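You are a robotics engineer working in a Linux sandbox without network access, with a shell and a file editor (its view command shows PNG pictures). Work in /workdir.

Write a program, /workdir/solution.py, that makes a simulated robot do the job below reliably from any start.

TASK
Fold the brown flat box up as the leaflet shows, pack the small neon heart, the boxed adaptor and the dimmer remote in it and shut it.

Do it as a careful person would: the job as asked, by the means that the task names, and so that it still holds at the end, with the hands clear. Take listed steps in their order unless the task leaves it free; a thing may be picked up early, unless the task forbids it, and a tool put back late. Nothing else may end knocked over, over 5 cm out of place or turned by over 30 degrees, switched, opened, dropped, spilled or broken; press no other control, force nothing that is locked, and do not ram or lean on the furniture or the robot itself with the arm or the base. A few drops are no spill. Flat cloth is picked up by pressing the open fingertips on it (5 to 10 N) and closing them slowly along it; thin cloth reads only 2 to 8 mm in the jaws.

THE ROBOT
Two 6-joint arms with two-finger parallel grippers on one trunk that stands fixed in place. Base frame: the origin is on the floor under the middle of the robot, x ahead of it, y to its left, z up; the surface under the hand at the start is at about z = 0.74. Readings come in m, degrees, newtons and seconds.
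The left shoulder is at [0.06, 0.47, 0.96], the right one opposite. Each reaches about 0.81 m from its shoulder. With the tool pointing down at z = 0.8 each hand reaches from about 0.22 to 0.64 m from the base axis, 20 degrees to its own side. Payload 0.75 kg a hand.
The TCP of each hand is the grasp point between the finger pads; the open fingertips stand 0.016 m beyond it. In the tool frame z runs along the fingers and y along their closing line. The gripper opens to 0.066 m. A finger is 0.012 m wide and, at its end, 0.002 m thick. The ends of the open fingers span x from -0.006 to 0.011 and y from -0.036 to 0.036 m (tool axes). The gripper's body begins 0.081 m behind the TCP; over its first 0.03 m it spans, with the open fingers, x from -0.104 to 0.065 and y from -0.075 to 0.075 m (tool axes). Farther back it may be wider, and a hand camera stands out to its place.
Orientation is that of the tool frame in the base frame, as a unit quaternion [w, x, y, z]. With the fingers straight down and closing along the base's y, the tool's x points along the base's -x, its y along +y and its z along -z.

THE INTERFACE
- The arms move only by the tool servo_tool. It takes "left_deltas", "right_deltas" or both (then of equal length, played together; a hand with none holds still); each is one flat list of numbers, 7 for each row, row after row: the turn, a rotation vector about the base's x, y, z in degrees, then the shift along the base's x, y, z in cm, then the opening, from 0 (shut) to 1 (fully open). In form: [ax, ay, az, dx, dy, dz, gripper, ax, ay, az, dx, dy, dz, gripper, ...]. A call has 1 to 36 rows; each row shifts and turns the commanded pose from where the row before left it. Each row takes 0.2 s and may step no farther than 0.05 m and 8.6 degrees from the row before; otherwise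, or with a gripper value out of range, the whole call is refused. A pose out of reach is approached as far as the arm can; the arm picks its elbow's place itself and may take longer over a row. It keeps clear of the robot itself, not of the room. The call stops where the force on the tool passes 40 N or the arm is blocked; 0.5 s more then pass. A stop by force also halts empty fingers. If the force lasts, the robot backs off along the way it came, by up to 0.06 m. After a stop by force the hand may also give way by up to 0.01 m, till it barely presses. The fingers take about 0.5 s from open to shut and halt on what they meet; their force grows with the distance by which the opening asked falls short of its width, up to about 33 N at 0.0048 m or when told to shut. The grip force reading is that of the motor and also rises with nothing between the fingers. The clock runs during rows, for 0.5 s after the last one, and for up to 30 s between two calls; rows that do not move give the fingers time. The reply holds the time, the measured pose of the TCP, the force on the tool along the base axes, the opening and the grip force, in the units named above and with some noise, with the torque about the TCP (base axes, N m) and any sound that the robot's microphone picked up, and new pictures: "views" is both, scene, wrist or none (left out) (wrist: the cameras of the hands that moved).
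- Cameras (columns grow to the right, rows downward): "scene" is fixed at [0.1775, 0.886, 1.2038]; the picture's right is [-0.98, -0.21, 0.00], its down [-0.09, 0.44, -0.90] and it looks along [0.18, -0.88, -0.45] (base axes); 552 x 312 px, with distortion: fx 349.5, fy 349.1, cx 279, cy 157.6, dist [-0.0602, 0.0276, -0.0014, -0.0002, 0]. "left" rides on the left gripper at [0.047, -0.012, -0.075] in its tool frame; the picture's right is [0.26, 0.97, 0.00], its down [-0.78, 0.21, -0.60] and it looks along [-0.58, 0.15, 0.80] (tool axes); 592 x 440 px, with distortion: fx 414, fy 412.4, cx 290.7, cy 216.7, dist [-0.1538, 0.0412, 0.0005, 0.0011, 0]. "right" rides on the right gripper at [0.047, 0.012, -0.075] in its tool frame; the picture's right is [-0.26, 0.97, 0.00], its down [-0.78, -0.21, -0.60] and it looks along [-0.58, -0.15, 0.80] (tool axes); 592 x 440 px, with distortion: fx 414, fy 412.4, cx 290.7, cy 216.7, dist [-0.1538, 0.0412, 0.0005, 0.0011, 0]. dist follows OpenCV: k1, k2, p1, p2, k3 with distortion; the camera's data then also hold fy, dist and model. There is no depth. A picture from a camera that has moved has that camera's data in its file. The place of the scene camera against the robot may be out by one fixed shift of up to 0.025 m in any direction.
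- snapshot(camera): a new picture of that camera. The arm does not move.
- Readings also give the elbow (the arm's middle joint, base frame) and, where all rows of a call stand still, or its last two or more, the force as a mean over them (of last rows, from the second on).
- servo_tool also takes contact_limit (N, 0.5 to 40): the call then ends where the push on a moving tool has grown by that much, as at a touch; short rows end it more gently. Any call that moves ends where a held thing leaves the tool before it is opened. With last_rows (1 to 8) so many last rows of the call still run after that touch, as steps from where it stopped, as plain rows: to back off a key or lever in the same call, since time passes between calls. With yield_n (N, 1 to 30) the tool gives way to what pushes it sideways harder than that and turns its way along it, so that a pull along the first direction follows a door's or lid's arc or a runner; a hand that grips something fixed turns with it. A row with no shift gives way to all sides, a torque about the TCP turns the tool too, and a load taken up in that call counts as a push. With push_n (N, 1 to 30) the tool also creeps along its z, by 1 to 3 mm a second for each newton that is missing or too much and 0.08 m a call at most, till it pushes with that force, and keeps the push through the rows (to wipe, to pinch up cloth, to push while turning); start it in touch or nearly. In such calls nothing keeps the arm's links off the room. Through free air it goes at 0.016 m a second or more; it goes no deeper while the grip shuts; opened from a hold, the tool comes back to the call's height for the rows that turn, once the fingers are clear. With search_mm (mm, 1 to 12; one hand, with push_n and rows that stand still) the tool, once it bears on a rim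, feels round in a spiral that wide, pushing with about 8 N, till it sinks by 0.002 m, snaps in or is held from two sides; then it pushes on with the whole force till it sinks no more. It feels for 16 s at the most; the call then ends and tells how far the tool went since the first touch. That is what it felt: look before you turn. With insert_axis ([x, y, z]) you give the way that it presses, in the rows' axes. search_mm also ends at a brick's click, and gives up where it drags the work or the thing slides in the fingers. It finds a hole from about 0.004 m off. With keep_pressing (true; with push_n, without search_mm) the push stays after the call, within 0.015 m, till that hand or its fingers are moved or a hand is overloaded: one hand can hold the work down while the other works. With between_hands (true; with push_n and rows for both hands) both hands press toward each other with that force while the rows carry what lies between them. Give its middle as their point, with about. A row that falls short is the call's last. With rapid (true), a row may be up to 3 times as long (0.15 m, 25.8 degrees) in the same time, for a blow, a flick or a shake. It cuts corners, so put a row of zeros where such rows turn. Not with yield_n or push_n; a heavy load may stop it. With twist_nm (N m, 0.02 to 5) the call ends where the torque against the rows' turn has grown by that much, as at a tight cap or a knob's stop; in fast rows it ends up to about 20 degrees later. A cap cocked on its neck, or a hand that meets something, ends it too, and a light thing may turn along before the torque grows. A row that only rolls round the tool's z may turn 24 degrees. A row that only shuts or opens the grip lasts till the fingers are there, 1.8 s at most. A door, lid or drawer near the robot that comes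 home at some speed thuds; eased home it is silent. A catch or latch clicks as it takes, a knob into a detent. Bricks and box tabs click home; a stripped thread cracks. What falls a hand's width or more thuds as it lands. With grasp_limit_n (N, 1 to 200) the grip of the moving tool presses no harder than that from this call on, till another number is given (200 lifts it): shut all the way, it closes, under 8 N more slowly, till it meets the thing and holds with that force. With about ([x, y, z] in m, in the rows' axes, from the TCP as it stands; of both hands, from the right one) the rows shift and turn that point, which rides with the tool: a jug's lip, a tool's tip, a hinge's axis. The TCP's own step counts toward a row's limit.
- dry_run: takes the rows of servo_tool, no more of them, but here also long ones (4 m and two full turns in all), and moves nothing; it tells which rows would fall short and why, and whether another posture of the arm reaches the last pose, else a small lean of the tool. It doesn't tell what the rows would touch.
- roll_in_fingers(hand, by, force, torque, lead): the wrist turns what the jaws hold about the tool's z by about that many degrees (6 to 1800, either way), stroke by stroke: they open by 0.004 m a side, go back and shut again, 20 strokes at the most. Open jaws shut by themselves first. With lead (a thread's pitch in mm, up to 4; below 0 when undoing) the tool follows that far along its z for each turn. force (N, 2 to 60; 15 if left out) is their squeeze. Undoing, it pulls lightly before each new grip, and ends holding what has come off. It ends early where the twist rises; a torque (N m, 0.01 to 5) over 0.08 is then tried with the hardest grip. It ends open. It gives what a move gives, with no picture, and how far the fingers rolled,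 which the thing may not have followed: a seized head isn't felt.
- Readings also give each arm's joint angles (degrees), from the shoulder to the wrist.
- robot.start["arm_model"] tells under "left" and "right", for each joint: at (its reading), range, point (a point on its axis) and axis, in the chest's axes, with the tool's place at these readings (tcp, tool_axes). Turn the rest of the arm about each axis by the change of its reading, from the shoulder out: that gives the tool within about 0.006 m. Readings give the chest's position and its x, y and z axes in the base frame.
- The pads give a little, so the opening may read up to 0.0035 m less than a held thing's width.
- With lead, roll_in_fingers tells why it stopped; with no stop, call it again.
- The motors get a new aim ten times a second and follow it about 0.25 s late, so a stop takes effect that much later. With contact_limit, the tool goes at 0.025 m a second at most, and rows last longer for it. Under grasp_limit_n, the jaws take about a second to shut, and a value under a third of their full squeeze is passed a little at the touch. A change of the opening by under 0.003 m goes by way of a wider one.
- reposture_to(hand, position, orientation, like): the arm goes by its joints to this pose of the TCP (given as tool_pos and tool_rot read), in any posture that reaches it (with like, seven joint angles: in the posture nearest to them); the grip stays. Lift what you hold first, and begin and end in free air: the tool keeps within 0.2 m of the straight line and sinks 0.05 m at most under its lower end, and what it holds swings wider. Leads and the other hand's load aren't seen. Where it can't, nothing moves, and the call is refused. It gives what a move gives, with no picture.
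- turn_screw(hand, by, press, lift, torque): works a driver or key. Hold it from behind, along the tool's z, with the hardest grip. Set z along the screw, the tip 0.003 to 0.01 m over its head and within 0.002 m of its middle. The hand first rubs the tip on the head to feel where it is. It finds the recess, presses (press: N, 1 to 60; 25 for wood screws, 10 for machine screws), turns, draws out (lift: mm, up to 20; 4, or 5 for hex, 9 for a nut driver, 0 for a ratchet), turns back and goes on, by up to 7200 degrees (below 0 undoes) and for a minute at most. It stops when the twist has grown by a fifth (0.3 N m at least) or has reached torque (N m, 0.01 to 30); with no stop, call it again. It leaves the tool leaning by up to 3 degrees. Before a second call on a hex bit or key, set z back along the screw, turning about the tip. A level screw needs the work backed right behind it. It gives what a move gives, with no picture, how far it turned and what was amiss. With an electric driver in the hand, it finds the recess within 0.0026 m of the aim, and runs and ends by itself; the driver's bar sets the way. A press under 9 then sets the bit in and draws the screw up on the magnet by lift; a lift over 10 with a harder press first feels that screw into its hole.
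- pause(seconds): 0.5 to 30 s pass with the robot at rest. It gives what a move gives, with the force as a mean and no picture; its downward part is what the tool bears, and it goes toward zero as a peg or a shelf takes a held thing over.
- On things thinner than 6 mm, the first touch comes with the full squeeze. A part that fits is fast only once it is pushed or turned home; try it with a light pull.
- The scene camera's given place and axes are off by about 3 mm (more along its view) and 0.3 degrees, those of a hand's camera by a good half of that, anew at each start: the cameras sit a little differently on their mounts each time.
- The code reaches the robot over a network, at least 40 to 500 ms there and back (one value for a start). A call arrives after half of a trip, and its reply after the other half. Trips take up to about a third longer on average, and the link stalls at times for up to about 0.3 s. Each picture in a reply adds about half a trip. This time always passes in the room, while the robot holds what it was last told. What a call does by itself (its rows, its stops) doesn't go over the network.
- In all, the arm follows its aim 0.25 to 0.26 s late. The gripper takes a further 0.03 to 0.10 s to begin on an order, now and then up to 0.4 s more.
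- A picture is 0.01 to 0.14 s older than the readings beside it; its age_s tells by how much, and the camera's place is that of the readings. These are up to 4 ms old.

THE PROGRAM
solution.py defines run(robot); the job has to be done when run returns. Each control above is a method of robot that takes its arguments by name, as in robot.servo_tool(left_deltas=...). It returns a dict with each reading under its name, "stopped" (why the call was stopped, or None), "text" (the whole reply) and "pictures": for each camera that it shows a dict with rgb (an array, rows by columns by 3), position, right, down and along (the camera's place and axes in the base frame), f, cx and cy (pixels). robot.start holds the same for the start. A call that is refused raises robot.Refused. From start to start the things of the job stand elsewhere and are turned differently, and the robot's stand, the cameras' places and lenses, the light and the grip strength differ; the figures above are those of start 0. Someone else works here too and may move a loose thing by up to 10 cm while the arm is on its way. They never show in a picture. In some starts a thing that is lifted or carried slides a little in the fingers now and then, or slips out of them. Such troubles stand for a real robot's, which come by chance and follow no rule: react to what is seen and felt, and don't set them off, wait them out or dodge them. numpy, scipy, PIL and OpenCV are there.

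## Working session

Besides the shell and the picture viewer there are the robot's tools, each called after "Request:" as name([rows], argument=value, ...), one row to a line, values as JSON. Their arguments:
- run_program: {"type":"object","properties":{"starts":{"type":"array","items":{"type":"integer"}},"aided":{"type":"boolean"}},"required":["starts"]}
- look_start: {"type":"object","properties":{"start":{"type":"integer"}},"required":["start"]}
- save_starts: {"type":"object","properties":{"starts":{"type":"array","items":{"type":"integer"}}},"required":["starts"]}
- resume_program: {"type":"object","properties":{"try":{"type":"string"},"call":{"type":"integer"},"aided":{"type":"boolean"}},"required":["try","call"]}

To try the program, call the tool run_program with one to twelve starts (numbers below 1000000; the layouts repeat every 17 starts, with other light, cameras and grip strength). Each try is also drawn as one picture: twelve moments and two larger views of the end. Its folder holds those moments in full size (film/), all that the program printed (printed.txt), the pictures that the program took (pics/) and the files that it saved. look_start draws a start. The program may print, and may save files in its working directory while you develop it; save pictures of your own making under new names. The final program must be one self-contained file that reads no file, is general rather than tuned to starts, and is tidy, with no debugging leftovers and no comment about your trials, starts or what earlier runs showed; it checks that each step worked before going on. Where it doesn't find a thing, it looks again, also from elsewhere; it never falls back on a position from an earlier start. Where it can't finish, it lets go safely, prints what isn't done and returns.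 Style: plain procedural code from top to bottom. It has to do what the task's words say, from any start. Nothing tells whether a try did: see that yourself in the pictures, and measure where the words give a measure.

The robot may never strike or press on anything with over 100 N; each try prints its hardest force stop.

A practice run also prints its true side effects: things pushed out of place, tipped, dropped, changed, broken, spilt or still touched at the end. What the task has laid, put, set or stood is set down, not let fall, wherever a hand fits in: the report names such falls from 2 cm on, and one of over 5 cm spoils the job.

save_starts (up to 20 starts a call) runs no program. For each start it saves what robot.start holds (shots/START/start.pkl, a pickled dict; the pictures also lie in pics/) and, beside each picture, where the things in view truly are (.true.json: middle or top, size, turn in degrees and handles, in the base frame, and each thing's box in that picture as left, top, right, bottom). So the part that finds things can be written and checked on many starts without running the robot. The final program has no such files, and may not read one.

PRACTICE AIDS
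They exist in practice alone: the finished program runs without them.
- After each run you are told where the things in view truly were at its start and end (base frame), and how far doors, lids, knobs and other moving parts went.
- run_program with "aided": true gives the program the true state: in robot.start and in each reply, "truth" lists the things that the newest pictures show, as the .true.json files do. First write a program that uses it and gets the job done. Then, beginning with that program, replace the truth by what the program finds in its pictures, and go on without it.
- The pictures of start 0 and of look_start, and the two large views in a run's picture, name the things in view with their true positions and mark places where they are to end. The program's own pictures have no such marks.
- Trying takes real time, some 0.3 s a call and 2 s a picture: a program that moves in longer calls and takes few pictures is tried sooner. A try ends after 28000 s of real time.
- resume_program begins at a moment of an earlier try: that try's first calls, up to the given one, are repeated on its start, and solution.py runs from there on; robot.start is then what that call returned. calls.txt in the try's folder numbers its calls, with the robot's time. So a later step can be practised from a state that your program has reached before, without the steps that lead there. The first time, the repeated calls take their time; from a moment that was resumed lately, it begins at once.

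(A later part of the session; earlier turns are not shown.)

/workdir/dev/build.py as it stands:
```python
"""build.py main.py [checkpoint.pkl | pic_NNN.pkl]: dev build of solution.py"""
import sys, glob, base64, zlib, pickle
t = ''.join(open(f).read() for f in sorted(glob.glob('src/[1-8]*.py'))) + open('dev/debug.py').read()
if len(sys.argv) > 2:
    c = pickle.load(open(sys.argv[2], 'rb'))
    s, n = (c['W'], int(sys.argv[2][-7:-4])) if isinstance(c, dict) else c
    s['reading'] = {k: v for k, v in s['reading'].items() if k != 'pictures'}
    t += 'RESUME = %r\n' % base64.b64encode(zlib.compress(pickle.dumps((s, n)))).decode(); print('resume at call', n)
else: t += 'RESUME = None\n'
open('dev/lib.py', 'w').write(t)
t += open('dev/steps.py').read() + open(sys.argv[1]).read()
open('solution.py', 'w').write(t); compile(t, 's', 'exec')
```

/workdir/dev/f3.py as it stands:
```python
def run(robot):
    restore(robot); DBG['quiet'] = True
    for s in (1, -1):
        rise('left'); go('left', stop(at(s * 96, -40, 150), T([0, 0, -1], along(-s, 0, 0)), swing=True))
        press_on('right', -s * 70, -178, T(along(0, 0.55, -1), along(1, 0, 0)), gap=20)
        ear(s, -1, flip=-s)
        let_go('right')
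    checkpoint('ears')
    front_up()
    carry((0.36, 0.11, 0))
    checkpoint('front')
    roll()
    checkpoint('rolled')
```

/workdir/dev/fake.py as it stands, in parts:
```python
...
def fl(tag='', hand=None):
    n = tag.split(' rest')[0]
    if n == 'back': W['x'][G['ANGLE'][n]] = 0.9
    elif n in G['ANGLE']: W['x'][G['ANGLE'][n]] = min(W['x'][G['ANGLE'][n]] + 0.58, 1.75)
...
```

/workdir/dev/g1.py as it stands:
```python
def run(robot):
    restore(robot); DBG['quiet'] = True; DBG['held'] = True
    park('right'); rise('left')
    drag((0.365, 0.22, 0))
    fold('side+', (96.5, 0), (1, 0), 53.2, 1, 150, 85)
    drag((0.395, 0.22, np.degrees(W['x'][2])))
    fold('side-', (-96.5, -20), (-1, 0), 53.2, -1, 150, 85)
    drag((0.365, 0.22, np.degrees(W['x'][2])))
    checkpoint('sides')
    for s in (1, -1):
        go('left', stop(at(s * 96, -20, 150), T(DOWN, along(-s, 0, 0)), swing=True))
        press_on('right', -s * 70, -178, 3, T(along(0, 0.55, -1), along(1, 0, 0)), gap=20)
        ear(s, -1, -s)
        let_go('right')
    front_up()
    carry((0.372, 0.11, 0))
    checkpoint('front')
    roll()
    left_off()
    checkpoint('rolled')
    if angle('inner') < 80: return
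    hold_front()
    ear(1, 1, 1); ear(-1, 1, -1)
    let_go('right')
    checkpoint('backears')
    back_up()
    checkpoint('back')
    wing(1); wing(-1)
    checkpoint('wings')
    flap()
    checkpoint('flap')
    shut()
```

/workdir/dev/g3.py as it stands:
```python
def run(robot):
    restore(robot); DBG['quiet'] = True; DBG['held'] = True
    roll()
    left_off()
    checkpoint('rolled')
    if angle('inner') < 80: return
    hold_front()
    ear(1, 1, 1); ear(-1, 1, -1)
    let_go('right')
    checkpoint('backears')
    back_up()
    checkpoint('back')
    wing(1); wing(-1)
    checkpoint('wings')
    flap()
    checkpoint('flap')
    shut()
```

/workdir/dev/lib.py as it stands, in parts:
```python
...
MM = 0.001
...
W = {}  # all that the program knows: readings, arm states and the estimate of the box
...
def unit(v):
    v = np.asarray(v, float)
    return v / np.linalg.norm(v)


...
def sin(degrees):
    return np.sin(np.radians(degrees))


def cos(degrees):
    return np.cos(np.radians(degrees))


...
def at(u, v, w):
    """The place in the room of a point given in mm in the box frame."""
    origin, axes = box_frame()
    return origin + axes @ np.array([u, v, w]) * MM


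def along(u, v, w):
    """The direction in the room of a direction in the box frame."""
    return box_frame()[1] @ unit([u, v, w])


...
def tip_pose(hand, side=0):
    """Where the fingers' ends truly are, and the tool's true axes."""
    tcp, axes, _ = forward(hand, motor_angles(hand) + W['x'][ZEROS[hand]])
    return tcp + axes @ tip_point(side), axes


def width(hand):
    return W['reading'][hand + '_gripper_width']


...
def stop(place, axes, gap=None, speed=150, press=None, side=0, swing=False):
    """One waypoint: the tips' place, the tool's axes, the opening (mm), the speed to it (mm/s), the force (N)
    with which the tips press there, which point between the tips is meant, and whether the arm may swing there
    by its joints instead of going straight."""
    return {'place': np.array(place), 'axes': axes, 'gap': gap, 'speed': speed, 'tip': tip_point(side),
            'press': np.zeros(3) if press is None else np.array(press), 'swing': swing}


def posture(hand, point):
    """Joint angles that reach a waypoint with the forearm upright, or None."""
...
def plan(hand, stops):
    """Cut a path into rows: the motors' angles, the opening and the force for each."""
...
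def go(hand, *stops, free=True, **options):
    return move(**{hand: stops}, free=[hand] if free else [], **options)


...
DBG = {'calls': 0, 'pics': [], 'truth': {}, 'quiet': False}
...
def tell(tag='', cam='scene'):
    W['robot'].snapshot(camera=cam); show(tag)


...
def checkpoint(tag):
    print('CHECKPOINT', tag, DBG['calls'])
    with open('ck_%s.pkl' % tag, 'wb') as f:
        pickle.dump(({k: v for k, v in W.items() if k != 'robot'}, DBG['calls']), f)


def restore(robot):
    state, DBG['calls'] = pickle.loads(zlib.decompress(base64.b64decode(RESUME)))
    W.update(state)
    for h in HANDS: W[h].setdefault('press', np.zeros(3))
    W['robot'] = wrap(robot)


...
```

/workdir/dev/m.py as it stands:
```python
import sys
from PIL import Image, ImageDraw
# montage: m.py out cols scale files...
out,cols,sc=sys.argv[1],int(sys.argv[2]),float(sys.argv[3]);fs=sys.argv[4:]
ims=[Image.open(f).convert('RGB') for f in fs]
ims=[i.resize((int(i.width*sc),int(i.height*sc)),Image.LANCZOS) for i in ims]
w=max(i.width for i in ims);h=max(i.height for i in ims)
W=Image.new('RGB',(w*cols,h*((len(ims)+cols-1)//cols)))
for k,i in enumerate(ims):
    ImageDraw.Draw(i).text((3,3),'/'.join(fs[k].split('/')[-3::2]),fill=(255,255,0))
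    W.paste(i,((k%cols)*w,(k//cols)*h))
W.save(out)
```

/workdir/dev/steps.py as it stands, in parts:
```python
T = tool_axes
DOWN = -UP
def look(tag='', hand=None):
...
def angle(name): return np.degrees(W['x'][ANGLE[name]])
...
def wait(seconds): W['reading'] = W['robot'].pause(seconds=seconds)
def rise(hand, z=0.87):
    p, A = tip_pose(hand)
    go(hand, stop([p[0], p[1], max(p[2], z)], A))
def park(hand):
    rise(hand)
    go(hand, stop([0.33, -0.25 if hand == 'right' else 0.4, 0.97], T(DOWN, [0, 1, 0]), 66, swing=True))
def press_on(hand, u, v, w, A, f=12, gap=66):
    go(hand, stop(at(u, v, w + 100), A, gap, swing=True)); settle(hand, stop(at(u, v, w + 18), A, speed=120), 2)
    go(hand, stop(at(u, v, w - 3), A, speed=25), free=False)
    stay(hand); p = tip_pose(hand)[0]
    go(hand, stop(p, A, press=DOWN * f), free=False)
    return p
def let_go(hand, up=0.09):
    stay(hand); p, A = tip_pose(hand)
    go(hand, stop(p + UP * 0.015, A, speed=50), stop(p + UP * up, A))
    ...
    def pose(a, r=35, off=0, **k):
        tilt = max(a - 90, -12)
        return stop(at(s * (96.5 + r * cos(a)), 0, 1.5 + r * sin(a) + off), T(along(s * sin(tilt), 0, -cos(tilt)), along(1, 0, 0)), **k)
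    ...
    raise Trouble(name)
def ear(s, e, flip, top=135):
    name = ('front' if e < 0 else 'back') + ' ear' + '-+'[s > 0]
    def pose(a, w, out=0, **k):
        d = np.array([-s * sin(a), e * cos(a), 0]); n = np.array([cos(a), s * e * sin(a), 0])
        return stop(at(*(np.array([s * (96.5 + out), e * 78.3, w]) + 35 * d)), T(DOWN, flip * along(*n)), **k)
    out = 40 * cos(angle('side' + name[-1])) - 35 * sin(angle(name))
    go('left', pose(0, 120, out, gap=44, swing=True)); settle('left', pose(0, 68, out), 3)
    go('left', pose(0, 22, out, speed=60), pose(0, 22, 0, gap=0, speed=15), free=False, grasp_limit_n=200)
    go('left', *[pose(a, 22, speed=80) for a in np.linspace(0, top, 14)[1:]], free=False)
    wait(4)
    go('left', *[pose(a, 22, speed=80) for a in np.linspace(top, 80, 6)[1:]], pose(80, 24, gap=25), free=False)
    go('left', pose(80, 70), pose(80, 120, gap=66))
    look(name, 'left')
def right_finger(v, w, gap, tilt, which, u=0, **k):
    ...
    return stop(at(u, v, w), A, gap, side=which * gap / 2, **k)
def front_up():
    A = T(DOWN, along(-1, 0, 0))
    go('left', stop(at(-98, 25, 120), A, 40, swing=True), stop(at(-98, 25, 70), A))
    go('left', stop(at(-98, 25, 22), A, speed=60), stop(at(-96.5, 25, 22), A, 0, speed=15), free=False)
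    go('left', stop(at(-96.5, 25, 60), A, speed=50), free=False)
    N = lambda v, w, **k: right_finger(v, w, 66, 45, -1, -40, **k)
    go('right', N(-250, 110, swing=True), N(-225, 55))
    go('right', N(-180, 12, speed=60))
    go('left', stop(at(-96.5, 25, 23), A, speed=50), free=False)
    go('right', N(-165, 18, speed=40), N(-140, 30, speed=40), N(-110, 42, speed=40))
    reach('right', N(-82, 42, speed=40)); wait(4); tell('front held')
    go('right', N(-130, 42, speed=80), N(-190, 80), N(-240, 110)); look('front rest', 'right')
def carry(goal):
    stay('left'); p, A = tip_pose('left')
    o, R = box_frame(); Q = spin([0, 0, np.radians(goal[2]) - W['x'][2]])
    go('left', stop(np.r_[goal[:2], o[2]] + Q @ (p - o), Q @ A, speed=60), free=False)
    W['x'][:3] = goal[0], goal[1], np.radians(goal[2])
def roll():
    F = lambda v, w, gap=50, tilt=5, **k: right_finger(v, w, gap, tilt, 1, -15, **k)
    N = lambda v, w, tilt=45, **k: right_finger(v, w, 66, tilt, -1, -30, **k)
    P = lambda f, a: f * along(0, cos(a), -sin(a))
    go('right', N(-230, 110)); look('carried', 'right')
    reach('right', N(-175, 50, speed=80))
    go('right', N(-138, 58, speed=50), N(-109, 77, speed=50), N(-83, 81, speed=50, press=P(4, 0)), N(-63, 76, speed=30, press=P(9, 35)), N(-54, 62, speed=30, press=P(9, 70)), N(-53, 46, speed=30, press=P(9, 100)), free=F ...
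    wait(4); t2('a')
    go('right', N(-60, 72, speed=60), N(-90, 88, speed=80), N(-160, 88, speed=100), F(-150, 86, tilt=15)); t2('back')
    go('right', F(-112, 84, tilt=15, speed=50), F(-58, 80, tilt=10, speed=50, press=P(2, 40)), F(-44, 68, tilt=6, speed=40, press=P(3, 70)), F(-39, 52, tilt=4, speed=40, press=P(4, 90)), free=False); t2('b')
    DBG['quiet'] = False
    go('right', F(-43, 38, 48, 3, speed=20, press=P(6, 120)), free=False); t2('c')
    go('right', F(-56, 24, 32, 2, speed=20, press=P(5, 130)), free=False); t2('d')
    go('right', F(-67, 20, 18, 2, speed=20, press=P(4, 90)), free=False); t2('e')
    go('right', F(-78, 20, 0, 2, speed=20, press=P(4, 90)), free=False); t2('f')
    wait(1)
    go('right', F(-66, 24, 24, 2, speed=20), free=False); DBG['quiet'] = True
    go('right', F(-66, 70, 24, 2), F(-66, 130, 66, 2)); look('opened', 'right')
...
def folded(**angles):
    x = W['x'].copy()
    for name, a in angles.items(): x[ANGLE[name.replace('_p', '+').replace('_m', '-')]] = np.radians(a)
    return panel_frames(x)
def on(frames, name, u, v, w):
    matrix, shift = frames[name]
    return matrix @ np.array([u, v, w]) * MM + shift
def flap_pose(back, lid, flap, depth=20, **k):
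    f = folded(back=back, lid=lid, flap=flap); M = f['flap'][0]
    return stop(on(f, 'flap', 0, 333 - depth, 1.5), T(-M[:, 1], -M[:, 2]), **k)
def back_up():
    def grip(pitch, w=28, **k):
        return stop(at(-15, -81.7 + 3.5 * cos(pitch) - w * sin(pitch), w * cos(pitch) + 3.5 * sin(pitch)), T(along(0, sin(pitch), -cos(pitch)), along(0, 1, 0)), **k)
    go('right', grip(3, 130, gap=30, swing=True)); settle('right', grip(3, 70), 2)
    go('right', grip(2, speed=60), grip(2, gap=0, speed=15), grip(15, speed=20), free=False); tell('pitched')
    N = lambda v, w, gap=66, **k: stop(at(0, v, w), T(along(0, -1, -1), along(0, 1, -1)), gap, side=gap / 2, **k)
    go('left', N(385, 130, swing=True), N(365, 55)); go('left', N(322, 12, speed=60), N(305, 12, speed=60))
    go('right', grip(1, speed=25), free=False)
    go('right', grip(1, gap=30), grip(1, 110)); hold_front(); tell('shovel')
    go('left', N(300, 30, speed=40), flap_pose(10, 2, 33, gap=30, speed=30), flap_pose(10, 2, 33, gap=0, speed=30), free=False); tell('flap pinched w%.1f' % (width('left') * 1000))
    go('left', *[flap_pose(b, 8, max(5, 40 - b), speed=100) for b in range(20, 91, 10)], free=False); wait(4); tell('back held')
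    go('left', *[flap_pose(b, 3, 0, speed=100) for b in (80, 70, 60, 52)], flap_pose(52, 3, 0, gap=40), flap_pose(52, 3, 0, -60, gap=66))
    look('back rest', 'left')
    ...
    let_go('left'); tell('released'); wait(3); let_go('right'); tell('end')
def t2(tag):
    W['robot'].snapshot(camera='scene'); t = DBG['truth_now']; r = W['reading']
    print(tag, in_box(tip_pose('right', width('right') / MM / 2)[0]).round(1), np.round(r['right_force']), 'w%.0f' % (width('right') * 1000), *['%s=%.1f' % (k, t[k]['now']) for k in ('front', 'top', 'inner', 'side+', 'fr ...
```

Request:
resume_program(try="035_start4", call=221, aided=true)

```text
start 4: the program ran to its end; ended at 405 s after 26 calls; force stops 0; side effects: none; picture: runs/040_start4/film.png
truly, at the start (base frame, m): brown flat box middle [0.391, 0.135, 0.741], turned -10.0 degrees; small neon heart middle [0.578, -0.184, 0.749], turned 95.0 degrees; brown flat box inside top [0.391, 0.137, 0.743], turned -10.0 degrees; boxed adaptor middle [0.445, -0.15, 0.752], turned -106.0 degrees; dimmer remote middle [0.322, -0.143, 0.748], turned -102.0 degrees; slotted deck middle [0.475, -0.35, 0.773], turned -90.0 degrees; brown flat box left side middle [0.27, 0.156, 0.741], turned to 0.0 degrees (shut 90.0, open 0.0); pink light bar middle [0.34, -0.355, 0.749], turned -90.0 degrees; deck rest middle [0.475, -0.35, 0.75], turned -90.0 degrees; brown flat box left front ear middle [0.252, 0.05, 0.741], turned to -0.0 degrees (shut 90.0, open 0.0); brown flat box front wall middle [0.373, 0.028, 0.741], turned to -0.0 degrees (shut 90.0, open 0.0); green light bar middle [0.295, -0.355, 0.749], turned -90.0 degrees; brown flat box wall top middle [0.368, -0.001, 0.741], turned to -0.0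 degrees (shut 90.0, open 0.0); brown flat box left back ear middle [0.288, 0.262, 0.741], turned to 0.0 degrees (shut 90.0, open 0.0); brown flat box back wall middle [0.409, 0.242, 0.741], turned to -0.0 degrees (shut 90.0, open 0.0); blue light bar middle [0.25, -0.355, 0.749], turned -90.0 degrees
truly, at the end (base frame, m): brown flat box middle [0.371, 0.103, 0.741], turned -2.0 degrees; small neon heart middle [0.578, -0.184, 0.749], turned 95.0 degrees; brown flat box inside top [0.371, 0.104, 0.743], turned -2.0 degrees; boxed adaptor middle [0.445, -0.15, 0.752], turned -106.0 degrees; dimmer remote middle [0.322, -0.143, 0.748], turned -102.0 degrees; brown flat box inner wall middle [0.368, 0.009, 0.803], turned to 69.4 degrees (shut 90.0, open 0.0); brown flat box wall top middle [0.367, -0.013, 0.786], turned to 29.4 degrees (shut 90.0, open 0.0); brown flat box front wall middle [0.368, 0.004, 0.762], turned to 51.1 degrees (shut 90.0, open 0.0); brown flat box left side middle [0.272, 0.106, 0.768], turned to 84.0 degrees (shut 90.0, open 0.0); brown flat box left front ear middle [0.298, 0.023, 0.771], turned to 82.5 degrees (shut 90.0, open 0.0); brown flat box right front ear middle [0.438, 0.019, 0.77], turned to 84.1 degrees (shut 90.0, open 0.0); brown flat box left back ear middle [0.275, 0.213, 0.768], turned to -0.8 degrees (shut 90.0, open 0.0); brown flat box right side middle [0.469, 0.1, 0.768], turned to 86.0 degrees (shut 90.0, open 0.0); brown flat box back wall middle [0.374, 0.211, 0.742], turned to 0.0 degrees (shut 90.0, open 0.0); brown flat box left lid wing middle [0.265, 0.321, 0.742], turned to 1.1 degrees (shut 90.0, open 0.0); brown flat box right back ear middle [0.477, 0.207, 0.768], turned to -9.1 degrees (shut 90.0, open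 0.0)
truly, parts that move: brown flat box left side turns from 90 (shut) to 0 (open) degrees: 0 at the start, 0 to 90.1 on the way, 84 at the end; brown flat box left front ear turns from 90 (shut) to 0 (open) degrees: -0 at the start, -0 to 110.3 on the way, 82.5 at the end; brown flat box front wall turns from 90 (shut) to 0 (open) degrees: -0 at the start, -0 to 91.2 on the way, 51.1 at the end; brown flat box wall top turns from 90 (shut) to 0 (open) degrees: -0 at the start, -0 to 58.3 on the way, 29.4 at the end; brown flat box left back ear turns from 90 (shut) to 0 (open) degrees: 0 at the start, -0.8 to 0 on the way, -0.8 at the end; brown flat box back wall turns from 90 (shut) to 0 (open) degrees: -0 at the start, -0.3 to 0.2 on the way, 0 at the end; brown flat box inner wall turns from 90 (shut) to 0 (open) degrees: 1 at the start, 1 to 122.3 on the way, 69.4 at the end; brown flat box right front ear turns from 90 (shut) to 0 (open) degrees: 76.4 at the start, 76.4 to 94.2 on the way, 84.1 at the end
T223 carried (0.375, 0.111, 0.741, -1.0, 0) front=45 fre+=76 fre-=87 side+=79 side-=90
a [-29.4  -6.7 102.6] [ -6. -11.  28.] w64 front=91.2 top=21.5 inner=80.5 side+=80.1 front ear+=93.9 side-=89.8 front ear-=108.5 [0.376, 0.111, 0.741] 0
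a [-28.9  -6.2  97.1] [-1. -2. 22.] w63 front=90.5 top=35.3 inner=76.8 side+=82.5 front ear+=93.3 side-=90.1 front ear-=90.0 [0.376, 0.111, 0.741] 0
back [ -17.5 -150.4   82.2] [-2. -3.  0.] w50 front=50.8 top=16.7 inner=44.1 side+=82.6 front ear+=81.3 side-=89.9 front ear-=87.2 [0.374, 0.106, 0.741] 0
b [-13.  -45.7  47. ] [-3. -6.  8.] w50 front=90.5 top=27.0 inner=83.1 side+=81.4 front ear+=92.7 side-=89.9 front ear-=90.1 [0.374, 0.106, 0.741] 0
#235 t393 r [-12.9 -71.9  35.1] e[ 2.1 -5.  -1.7] F[ 1.  3. 13.] w48.5 
c [-12.9 -47.7  36.2] [ 1.  3. 13.] w48 front=90.5 top=27.1 inner=97.4 side+=82.7 front ear+=91.9 side-=89.9 front ear-=90.0 [0.374, 0.106, 0.741] 0
#237 t395 r [-13.4 -73.5  24.9] e[ 1.6 -1.5  1.4] F[-1.  3. 13.] w32.3 
d [-13.4 -57.4  25.4] [-1.  3. 13.] w32 front=89.0 top=35.6 inner=108.5 side+=84.8 front ear+=89.4 side-=89.7 front ear-=89.6 [0.373, 0.105, 0.741] 0
#239 t397 r [-20.  -82.8   5.8] e[ -5.   -6.8 -13.9] F[ 3.  7. -1.] w23.8 
e [-20.1 -70.9   5.9] [ 4.  7. -1.] w24 front=89.7 top=43.9 inner=118.6 side+=86.5 front ear+=89.5 side-=89.8 front ear-=89.6 [0.369, 0.099, 0.742] 0
#241 t398 r [-18.  -88.    5.6] e[ -3.   -9.9 -14.4] F[-2. -3. -0.] w8.3 
f [-18.  -83.8   5.6] [-2. -3. -0.] w8 front=90.5 top=57.3 inner=122.0 side+=87.5 front ear+=90.0 side-=90.1 front ear-=89.9 [0.37, 0.101, 0.742] 0
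#244 t402 r [-17.1 -81.6  18.3] e[-2.1 -3.6 -5.3] F[0. 3. 0.] w24.8 
T246 opened (0.371, 0.103, 0.742, -2.0, 0) be+=-9 front=51 inner=69 side+=86 side-=90 top=29
CHECKPOINT rolled 247
```

```bash
cd /workdir
python3 - <<'E'
s=open('dev/steps.py').read()
s=s.replace("def ear(s, e, flip, top=135):","def ear(s, e, flip, top=148):").replace("+ 35 * d)), T(DOWN","+ 44 * d)), T(DOWN").replace("- 35 * sin(angle(name))","- 44 * sin(angle(name))")
s=s.replace("    wait(4)\n    go('left', *[pose(a, 22, speed=80) for a in np.linspace(top, 80, 6)[1:]], pose(80, 24, gap=25), free=False)\n    go('left', pose(80, 70), pose(80, 120, gap=66))",
 "    wait(6)\n    go('left', *[pose(a, 22, speed=80) for a in np.linspace(top, 86, 6)[1:]], pose(86, 24, gap=25), free=False)\n    go('left', pose(86, 70), pose(86, 120, gap=66))")
a=s.index("    go('right', N(-180, 12, speed=60))"); b=s.index("def carry(")
s=s[:a]+'''    P = lambda f, a: f * along(0, cos(a), -sin(a))
    go('right', N(-180, 12, speed=60), N(-160, 12, speed=60))
    go('left', stop(at(-96.5, 25, 23), A, speed=50), free=False)
    go('right', N(-148, 32, speed=40), N(-134, 53, speed=40), N(-107, 69, speed=40), N(-80, 74, speed=40, press=P(3, 0)), free=False); t2('up', -1)
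    go('right', N(-66, 70, speed=20, press=P(10, 30)), N(-59, 59, speed=20, press=P(10, 70)), N(-58, 47, speed=20, press=P(10, 100)), free=False); t2('over', -1)
    wait(4); t2('held', -1)
    go('right', N(-66, 72, speed=60), N(-95, 85, speed=80), N(-190, 85), N(-240, 110)); look('front rest', 'right')
'''+s[b:]
a=s.index("    N = lambda v, w, tilt=45"); b=s.index("    go('right', F(-112, 84")
s=s[:a]+'''    P = lambda f, a: f * along(0, cos(a), -sin(a))
    go('right', F(-200, 130, 66, tilt=15)); look('carried', 'right')
    go('right', F(-150, 84, tilt=15))
'''+s[b:]
s=s.replace("def t2(tag):","def t2(tag, which=1):").replace("tip_pose('right', width('right') / MM / 2)[0]).round(1), np","tip_pose('right', which * width('right') / MM / 2)[0]).round(1), np")
open('dev/steps.py','w').write(s)
g=open('dev/g1.py').read()
a=g.index("    park('right'); rise"); b=g.index("    for s in (1, -1):")
open('dev/g3.py','w').write(g[:a]+g[b:].replace("    front_up()","    checkpoint('ears')\n    front_up()"))
E
python3 dev/build.py dev/g3.py runs/035_start4/ck_sides.pkl; python3 dev/fake.py | tail -3
```

```text
resume at call 174
CHECKPOINT wings 268
CHECKPOINT flap 275
fake {'t': 298.30000000000007, 'calls': 101}
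```

Request:
resume_program(try="035_start4", call=174, aided=true)

```text
start 4: the program crashed; ended at 502 s after 110 calls; force stops 0; side effects: order box roll is still touched; order box right dust is still touched; picture: runs/041_start4/film.png
truly, at the start (base frame, m): brown flat box middle [0.391, 0.135, 0.741], turned -10.0 degrees; small neon heart middle [0.578, -0.184, 0.749], turned 95.0 degrees; brown flat box inside top [0.391, 0.137, 0.743], turned -10.0 degrees; boxed adaptor middle [0.445, -0.15, 0.752], turned -106.0 degrees; dimmer remote middle [0.322, -0.143, 0.748], turned -102.0 degrees; slotted deck middle [0.475, -0.35, 0.773], turned -90.0 degrees; brown flat box left side middle [0.27, 0.156, 0.741], turned to 0.0 degrees (shut 90.0, open 0.0); pink light bar middle [0.34, -0.355, 0.749], turned -90.0 degrees; deck rest middle [0.475, -0.35, 0.75], turned -90.0 degrees; brown flat box left front ear middle [0.252, 0.05, 0.741], turned to -0.0 degrees (shut 90.0, open 0.0); brown flat box front wall middle [0.373, 0.028, 0.741], turned to -0.0 degrees (shut 90.0, open 0.0); green light bar middle [0.295, -0.355, 0.749], turned -90.0 degrees; brown flat box wall top middle [0.368, -0.001, 0.741], turned to -0.0 degrees (shut 90.0, open 0.0); brown flat box left back ear middle [0.288, 0.262, 0.741], turned to 0.0 degrees (shut 90.0, open 0.0); brown flat box back wall middle [0.409, 0.242, 0.741], turned to -0.0 degrees (shut 90.0, open 0.0); blue light bar middle [0.25, -0.355, 0.749], turned -90.0 degrees
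truly, at the end (base frame, m): brown flat box middle [0.371, 0.105, 0.741], turned 0.0 degrees; small neon heart middle [0.578, -0.184, 0.749], turned 95.0 degrees; boxed adaptor middle [0.445, -0.15, 0.752], turned -106.0 degrees; dimmer remote middle [0.322, -0.143, 0.748], turned -102.0 degrees; brown flat box wall top middle [0.37, 0.027, 0.795], turned to 80.5 degrees (shut 90.0, open 0.0); brown flat box front wall middle [0.37, 0.023, 0.768], turned to 89.6 degrees (shut 90.0, open 0.0); brown flat box inner wall middle [0.37, 0.03, 0.77], turned to 98.6 degrees (shut 90.0, open 0.0); brown flat box right lid wing middle [0.484, 0.292, 0.82], turned to -0.5 degrees (shut 90.0, open 0.0); brown flat box right front ear middle [0.438, 0.026, 0.769], turned to 89.6 degrees (shut 90.0, open 0.0); brown flat box left side middle [0.274, 0.106, 0.768], turned to 89.3 degrees (shut 90.0, open 0.0); brown flat box lid flap middle [0.372, 0.359, 0.887], turned to 5.0 degrees (shut 90.0, open 0.0); brown flat box lid middle [0.372, 0.29, 0.818], turned to 17.9 degrees (shut 90.0, open 0.0); brown flat box right side middle [0.468, 0.104, 0.768], turned to 88.7 degrees (shut 90.0, open 0.0); brown flat box right back ear middle [0.439, 0.185, 0.769], turned to 85.6 degrees (shut 90.0, open 0.0); brown flat box back wall middle [0.371, 0.211, 0.753], turned to 25.9 degrees (shut 90.0, open 0.0); leaflet middle [0.694, 0.244, 0.873], turned -87.0 degrees
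truly, parts that move: brown flat box left side turns from 90 (shut) to 0 (open) degrees: 0 at the start, 0 to 142 on the way, 89.3 at the end; brown flat box left front ear turns from 90 (shut) to 0 (open) degrees: -0 at the start, -12.3 to 148.5 on the way, 89.6 at the end; brown flat box front wall turns from 90 (shut) to 0 (open) degrees: -0 at the start, -2.2 to 91.1 on the way, 89.6 at the end; brown flat box wall top turns from 90 (shut) to 0 (open) degrees: -0 at the start, -0.2 to 98.2 on the way, 80.5 at the end; brown flat box left back ear turns from 90 (shut) to 0 (open) degrees: 0 at the start, -12.5 to 147.3 on the way, 86.6 at the end; brown flat box back wall turns from 90 (shut) to 0 (open) degrees: -0 at the start, -1.7 to 66.5 on the way, 25.9 at the end; brown flat box right side turns from 90 (shut) to 0 (open) degrees: 85.4 at the start, 83.5 to 90.4 on the way, 88.7 at the end; brown flat box right back ear turns from 90 (shut) to 0 (open) degrees: -9 at the start, -9.1 to 145.6 on the way, 85.6 at the end
#232 t386 r [-17.7 -80.3  11.3] e[-2.7 -2.3 -8.7] F[1. 4. 1.] w19.5 
f [-17.8 -70.6  11.5] [1. 4. 1.] w20 front=88.8 top=82.3 inner=84.2 side+=90.2 front ear+=89.6 side-=89.8 front ear-=89.5 [0.37, 0.102, 0.741] 0
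#235 t389 r [-15.7 -84.4  15.2] e[-0.6 -6.4 -8.4] F[ 1.  1. -2.] w23.8 
T237 opened (0.371, 0.104, 0.741, -1.0, 0) front=90 fre+=90 fre-=90 inner=109 side+=90 side-=90 top=70
CHECKPOINT rolled 238
T250 back ear+ (0.371, 0.106, 0.743, 0.0, 1) be+=86 front=90 inner=106 side+=88 side-=89 top=70
T258 back ear- (0.37, 0.106, 0.742, 0.0, 0) be+=86 be-=87 front=90 inner=104 side+=88 side-=90 top=71
CHECKPOINT backears 259
T264 pitched (0.37, 0.103, 0.762, 0.0, 14) be+=86 be-=86 front=90 inner=108 side+=88 side-=90 top=72
T274 shovel (0.37, 0.105, 0.743, 0.0, 1) be+=85 be-=86 front=90 inner=101 lid=3 side+=89 side-=90 top=78
#275 t483 l [  0.1 299.3  62.4] e[ 0.1 -2.1  1.9] F[-1. -3. -0.] w2.3 heard: click, click 
T276 flap pinched w2.3 (0.37, 0.105, 0.743, 0.0, 1) be+=85 be-=86 flap=29 front=90 inner=99 lid=7 side+=89 side-=89 top=80
T279 back held (0.37, 0.105, 0.741, 0.0, 0) back=66 be-=88 front=90 inner=99 lid=38 side+=89 side-=89 top=80
T281 back rest (0.371, 0.105, 0.741, 0.0, 0) back=28 be+=86 be-=87 flap=5 front=90 fre+=90 inner=99 lid=17 side+=89 side-=89 top=80
CHECKPOINT back 281
Traceback (most recent call last):
  File "solution.py", line 830, in run
    wing(1); wing(-1)
    ~~~~^^^
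  File "solution.py", line 781, in wing
    go('left', *[pose(a, flip, speed=80) for a in np.linspace(0, top, 14)[1:]], free=False); wait(4); tell('wing held w%.1f' % (w * 1000))
    ~~^^^^^^^^^^^^^^^^^^^^^^^^^^^^^^^^^^^^^^^^^^^^^^^^^^^^^^^^^^^^^^^^^^^^^^^^^^^^^^^^^^^^^
  File "solution.py", line 324, in go
    return move(**{hand: stops}, free=[hand] if free else [], **options)
  File "solution.py", line 294, in move
    paths = {hand: plan(hand, stops) for hand, stops in zip(HANDS, (left, right)) if len(stops)}
                   ~~~~^^^^^^^^^^^^^
  File "solution.py", line 266, in plan
    path = (swinging if point['swing'] else straight)(hand, q, point, least)
  File "solution.py", line 243, in straight
    raise Trouble(f'the {hand} hand cannot reach {point["place"].round(3)}')
<run_path>.Trouble: the left hand cannot reach [0.437 0.304 0.859]
```

```bash
cd /workdir; cat runs/041_start4/printed.txt | head -24 | cut -c1-190; python3 dev/m.py tmp/a.png 2 1.0 $(ls runs/041_start4/pics/*scene.png | tail -4)
```

```text
T189 front ear+ (0.36, 0.226, 0.742, 3.0, 0) be+=-9 fre+=85 side+=86 side-=84
T204 front ear- (0.359, 0.224, 0.742, 3.0, 0) be+=-9 fre+=85 fre-=87 side+=86 side-=84
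CHECKPOINT ears 205
up [-42.1 -78.2  71.7] [-2. -7.  0.] w66 front=90.5 top=4.3 inner=3.2 side+=85.1 front ear+=90.1 side-=89.8 front ear-=90.0 [0.357, 0.225, 0.742] 0
over [-39.4 -58.4  58.5] [ -6. -16.  29.] w65 front=91.1 top=69.8 inner=14.9 side+=85.5 front ear+=99.4 side-=89.5 front ear-=108.0 [0.357, 0.23, 0.741] 0
held [-39.2 -57.4  54.6] [ -4. -11.  24.] w64 front=90.9 top=87.6 inner=10.3 side+=89.9 front ear+=100.1 side-=90.1 front ear-=101.8 [0.357, 0.23, 0.741] 0
T219 front rest (0.357, 0.23, 0.741, 4.0, 0) be+=-9 front=51 fre+=85 fre-=87 side+=87 side-=90 top=48
CHECKPOINT front 220
T222 carried (0.372, 0.11, 0.741, -1.0, 0) front=51 fre+=85 fre-=87 side+=87 side-=90 top=48
b [-12.3 -45.1  42.2] [-2. -5.  6.] w50 front=90.5 top=97.1 inner=12.7 side+=90.4 front ear+=92.7 side-=89.9 front ear-=90.0 [0.372, 0.109, 0.741] 0
#226 t381 r [-15.3 -76.1  18.6] e[ -0.3  -9.2 -18.1] F[2. 2. 4.] w49.2 
c [-15.2 -51.5  19.3] [2. 2. 4.] w49 front=90.5 top=98.2 inner=46.3 side+=90.4 front ear+=91.2 side-=90.0 front ear-=90.0 [0.372, 0.108, 0.741] 0
#228 t383 r [-16.8 -78.1  11.6] e[ -1.8  -6.1 -11.8] F[-0.  5.  6.] w32.3 
d [-16.8 -62.   11.9] [-0.  5.  6.] w32 front=90.4 top=97.8 inner=59.6 side+=90.4 front ear+=89.9 side-=90.0 front ear-=89.9 [0.371, 0.105, 0.741] 0
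#230 t384 r [-17.3 -78.2  11.2] e[-2.3 -2.2 -8.5] F[ 2.  6. -0.] w23.1 
e [-17.3 -66.6  11.6] [ 3.  6. -0.] w23 front=88.9 top=93.4 inner=67.8 side+=90.3 front ear+=89.6 side-=89.9 front ear-=89.6 [0.371, 0.103, 0.741] 0
#232 t386 r [-17.7 -80.3  11.3] e[-2.7 -2.3 -8.7] F[1. 4. 1.] w19.5 
f [-17.8 -70.6  11.5] [1. 4. 1.] w20 front=88.8 top=82.3 inner=84.2 side+=90.2 front ear+=89.6 side-=89.8 front ear-=89.5 [0.37, 0.102, 0.741] 0
#235 t389 r [-15.7 -84.4  15.2] e[-0.6 -6.4 -8.4] F[ 1.  1. -2.] w23.8 
T237 opened (0.371, 0.104, 0.741, -1.0, 0) front=90 fre+=90 fre-=90 inner=109 side+=90 side-=90 top=70
CHECKPOINT rolled 238
T250 back ear+ (0.371, 0.106, 0.743, 0.0, 1) be+=86 front=90 inner=106 side+=88 side-=89 top=70
T258 back ear- (0.37, 0.106, 0.742, 0.0, 0) be+=86 be-=87 front=90 inner=104 side+=88 side-=90 top=71
CHECKPOINT backears 259
```

View /workdir/tmp/a.png

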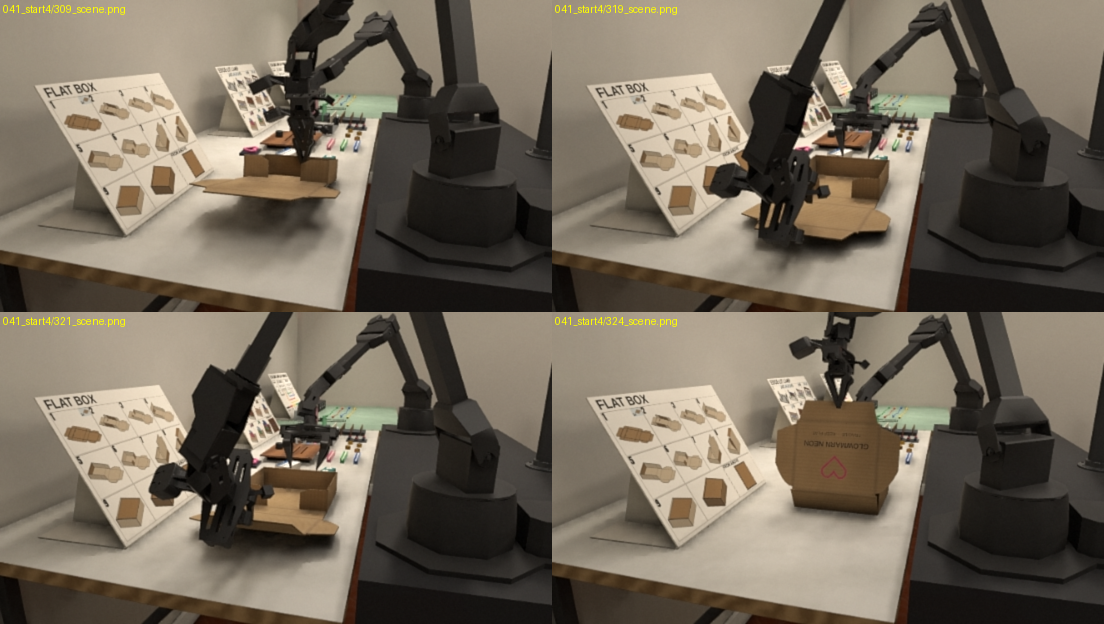

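```bash
cd /workdir
cat > tmp/t.py <<'E'
import sys; sys.argv=['x']
exec(open('/workdir/dev/lib.py').read()); exec(open('/workdir/dev/steps.py').read())
state,_=pickle.load(open('/workdir/runs/041_start4/ck_back.pkl','rb')); W.update(state)
for back,lid in ((28,17),(40,25),(50,30)):
 for s in (1,-1):
  for lean in (20,):
   for flip in (1,-1):
    name='wing'+'-+'[s>0]; out=[]
    for a,off in ((0,80),(0,0),(50,0),(100,0),(120,0),(140,0),(80,100)):
        f = folded(**{'back': back, 'lid': lid, name: a}); M = f[name][0]
        z = -(cos(lean) * M[:, 1] + s * sin(lean) * M[:, 0])
        q=posture('left',stop(on(f, name, s * 122, 250, 1.5) - off * MM * z, T(z, flip * M[:, 2])))
        out.append(None if q is None else np.degrees(q).round().astype(int)[[3,4,5]])
    print(back,lid,s,flip,*out)
E
python3 tmp/t.py
```

```text
28 17 1 1 [ 40 100 164] [ 42  87 160] [ 32  75 121] [31 52 74] [38 42 49] [52 36 15] [26 78 97]
28 17 1 -1 [ 40 101 -15] [ 42  88 -19] [ 31  76 -58] [  31   52 -104] [  37   42 -130] [  52   35 -164] [ 26  78 -81]
28 17 -1 1 [ 55  65 131] [-80 -39 -77] [  47   28 -138] [ 34  48 -84] [ 36  56 -70] [ 38  62 -58] [ 26  64 -96]
28 17 -1 -1 [ 56  64 -49] [ 97  40 -75] [49 29 37] [35 48 94] [ 36  56 108] [ 38  62 121] [27 64 81]
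40 25 1 1 [  27  103 -174] None [ 13  83 145] [  4  62 106] [ 3 51 88] [ 5 41 67] [  6  89 123]
40 25 1 -1 [ 27 105   7] [27 89  3] [ 13  84 -34] [  3  62 -73] [  2  51 -90] [   4   40 -111] [  6  90 -56]
40 25 -1 1 [   5   44 -135] [   8   19 -137] [ -6  41 -72] [  7  59 -44] [ 13  64 -33] [ 19  67 -23] [  1  73 -54]
40 25 -1 -1 [ 8 44 40] [12 20 36] [ -5  41 105] [  7  59 135] [ 13  64 146] [ 19  67 157] [  2  73 124]
50 30 1 1 [  17  117 -157] [  16   96 -161] [  2  97 159] [-10  78 120] [-13  67 104] [-14  57  86] [ -6 108 134]
50 30 1 -1 [ 19 125  26] [16 98 19] [  2  99 -21] [-10  78 -59] [-13  68 -75] [-14  57 -92] [ -6 110 -46]
50 30 -1 1 [ -17   58 -106] [ -20   39 -104] [-16  60 -59] [ -3  74 -28] [  2  77 -15] [ 8 78 -3] [ -8  88 -41]
50 30 -1 -1 [-16  57  71] [-19  39  73] [-16  59 119] [ -4  74 152] [  2  77 164] None [ -8  88 138]
```

```bash
cd /workdir; python3 - <<'E'
s=open('dev/steps.py').read()
a=s.index("    go('left', *[flap_pose(b, 8, max(5, 40 - b)"); b=s.index("def t2(")
s=s[:a]+'''    go('left', *[flap_pose(b, min(22, b / 3), max(-3, 45 - 0.7 * b), speed=100) for b in range(22, 93, 10)], free=False); wait(5); tell('back held')
    go('left', *[flap_pose(b, 20, 0, speed=100) for b in (80, 70, 60, 50)], flap_pose(50, 20, 0, gap=40), flap_pose(50, 20, 0, -60, gap=66))
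    look('back rest', 'left')
def wing(s, top=132):
    name = 'wing' + '-+'[s > 0]; back, lid = angle('back'), angle('lid')
    def pose(a, flip, off=0, **k):
        f = folded(**{'back': back, 'lid': lid, name: a}); M = f[name][0]
        z = -(cos(20) * M[:, 1] + s * sin(20) * M[:, 0])
        return stop(on(f, name, s * 122, 245, 1.5) - off * MM * z, T(z, flip * M[:, 2]), **k)
    for flip in (-1, 1):
        try: plan('left', [pose(0, flip, 130, swing=True)] + [pose(a, flip) for a in np.linspace(0, top + 5, 10)]); break
        except Trouble: pass
    go('left', pose(0, flip, 130, gap=60, swing=True), pose(0, flip, 50)); go('left', pose(0, flip, speed=60))
    go('left', pose(0, flip, gap=0, speed=15), free=False); w = width('left')
    go('left', *[pose(a, flip, speed=80) for a in np.linspace(0, top, 14)[1:]], free=False); wait(5); tell('wing held w%.1f' % (w * 1000))
    go('left', *[pose(a, flip, speed=80) for a in np.linspace(top, 76, 6)[1:]], pose(76, flip, gap=20), pose(76, flip, 70), pose(76, flip, 130, gap=66))
    look(name + ' rest', 'left')
def flap(low=15, top=105):
    back, lid = angle('back'), angle('lid')
    go('left', flap_pose(back, lid, 0, -80, gap=60, swing=True), flap_pose(back, lid, 0, -20)); go('left', flap_pose(back, lid, 0, speed=60))
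    go('left', flap_pose(back, lid, 0, gap=0, speed=15), free=False)
    go('left', *[flap_pose(back + (low - back) * t, lid, top * t, speed=80) for t in np.linspace(0, 1, 12)[1:]], free=False); wait(4); tell('flap held')
    go('left', *[flap_pose(low + (35 - low) * t, lid, top + (60 - top) * t, speed=80) for t in np.linspace(0, 1, 6)[1:]], flap_pose(35, lid, 60, gap=30), flap_pose(35, lid, 60, -60))
    rise('left', 1.05); look('flap rest', 'left')
def v_pose(back, lid, theta, extra=0, off=0, leg=30, **k):
    f = folded(back=back, lid=lid, flap=theta)
    a, b = on(f, 'lid', 0, 287.5 - leg, 0), on(f, 'flap', 0, 287.5 + leg, 0)
    z = unit(f['flap'][0][:, 1] - f['lid'][0][:, 1])
    return stop((a + b) / 2 - off * MM * z, T(z, a - b), np.clip(np.linalg.norm(a - b) / MM + extra, 0, 66), **k)
def squeeze_flap():
    back, lid, theta = angle('back'), angle('lid'), angle('flap')
    go('left', v_pose(back, lid, theta, 30, 90, swing=True), v_pose(back, lid, theta, 30, 30)); go('left', v_pose(back, lid, theta, 30, speed=60))
    go('left', *[v_pose(back, lid, a, -2, speed=30) for a in np.linspace(theta, 120, 6)], free=False, grasp_limit_n=15); tell('v120 w%.1f' % (width('left') * 1000))
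    go('left', *[v_pose(back, lid, a, -4, speed=30) for a in np.linspace(120, 178, 6)[1:]], free=False); wait(6); tell('v180 w%.1f' % (width('left') * 1000))
    go('left', *[v_pose(back, lid, a, 6, speed=60) for a in (150, 125, 100)], v_pose(back, lid, 100, 30, 70), grasp_limit_n=200)
    look('flap rest', 'left')
def pusher(back, lid, tilt=45, off=0, d=105, **k):
    f = folded(back=back, lid=lid)
    return stop(on(f, 'lid', 0, 134.7 + d, -3 - off), T(along(0, -sin(tilt), -cos(tilt)), along(-1, 0, 0)), 66, **k)
def shut():
    b, l = angle('back'), angle('lid')
    s = pusher(b, l, 55, off=30); s2 = dict(s, place=s['place'] + along(0, 1, 0.5) * 0.06, swing=True)
    go('left', s2, s)
    DBG['quiet'] = False
    go('left', pusher(b, l, 55, speed=60), pusher((b + 90) / 2, l + 12, 50, speed=60), pusher(92, l + 24, speed=60)); tell('s1')
    let_go('right', 0.02); go('right', stop(at(0, -220, 150), tip_pose('right')[1]))
    for lid in (60, 70, 76, 82, 88):
        go('left', pusher(93, lid, 35, speed=40), free=False); tell('lid %d' % lid)
    go('left', pusher(92, 91, 35, speed=30, press=DOWN * 8), free=False); wait(6); tell('pressed')
    DBG['quiet'] = True
    let_go('left'); tell('released'); wait(5); tell('end'); wait(20); tell('end')
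'''+s[b:]
open('dev/steps.py','w').write(s)
E
cat > dev/g3.py <<'E'
def run(robot):
    restore(robot); DBG['quiet'] = True
    press_on('right', -10, -78.5, 56, T(along(0, 0.3, -1), along(1, 0, 0)), 20); wait(2); tell('top pressed'); let_go('right')
    back_up()
    checkpoint('back')
    wing(1); wing(-1)
    checkpoint('wings')
    flap()
    checkpoint('flap')
    squeeze_flap()
    checkpoint('squeezed')
    shut()
E
sed -i "s/    if n == 'back': W\['x'\]\[G\['ANGLE'\]\[n\]\] = 0.9/    if n == 'back': W['x'][G['ANGLE'][n]] = 0.83; W['x'][G['ANGLE']['lid']] = 0.38\n    elif n == 'flap': W['x'][G['ANGLE'][n]] = 1.05/" dev/fake.py
python3 dev/build.py dev/g3.py runs/041_start4/ck_backears.pkl; python3 dev/fake.py | tail -12
```

```text
resume at call 259
  File "solution.py", line 324, in go
    return move(**{hand: stops}, free=[hand] if free else [], **options)
  File "solution.py", line 294, in move
    paths = {hand: plan(hand, stops) for hand, stops in zip(HANDS, (left, right)) if len(stops)}
                   ~~~~^^^^^^^^^^^^^
  File "solution.py", line 266, in plan
    path = (swinging if point['swing'] else straight)(hand, q, point, least)
  File "solution.py", line 243, in straight
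    raise Trouble(f'the {hand} hand cannot reach {point["place"].round(3)}')
Trouble: the left hand cannot reach [0.492 0.257 0.886]

fake {'t': 59.2, 'calls': 22}
```

```bash
cd /workdir; python3 - <<'E'
s=open('dev/steps.py').read()
s=s.replace("z = -(cos(20) * M[:, 1] + s * sin(20) * M[:, 0])","z = -(cos(12) * M[:, 1] + s * sin(12) * M[:, 0])").replace("flip, 130","flip, 100")
open('dev/steps.py','w').write(s)
E
python3 dev/build.py dev/g3.py runs/041_start4/ck_backears.pkl; python3 dev/fake.py | tail -12
```

```text
resume at call 259
CHECKPOINT back 280
CHECKPOINT wings 292
CHECKPOINT flap 299
CHECKPOINT squeezed 305
fake {'t': 180.89999999999998, 'calls': 51}
```

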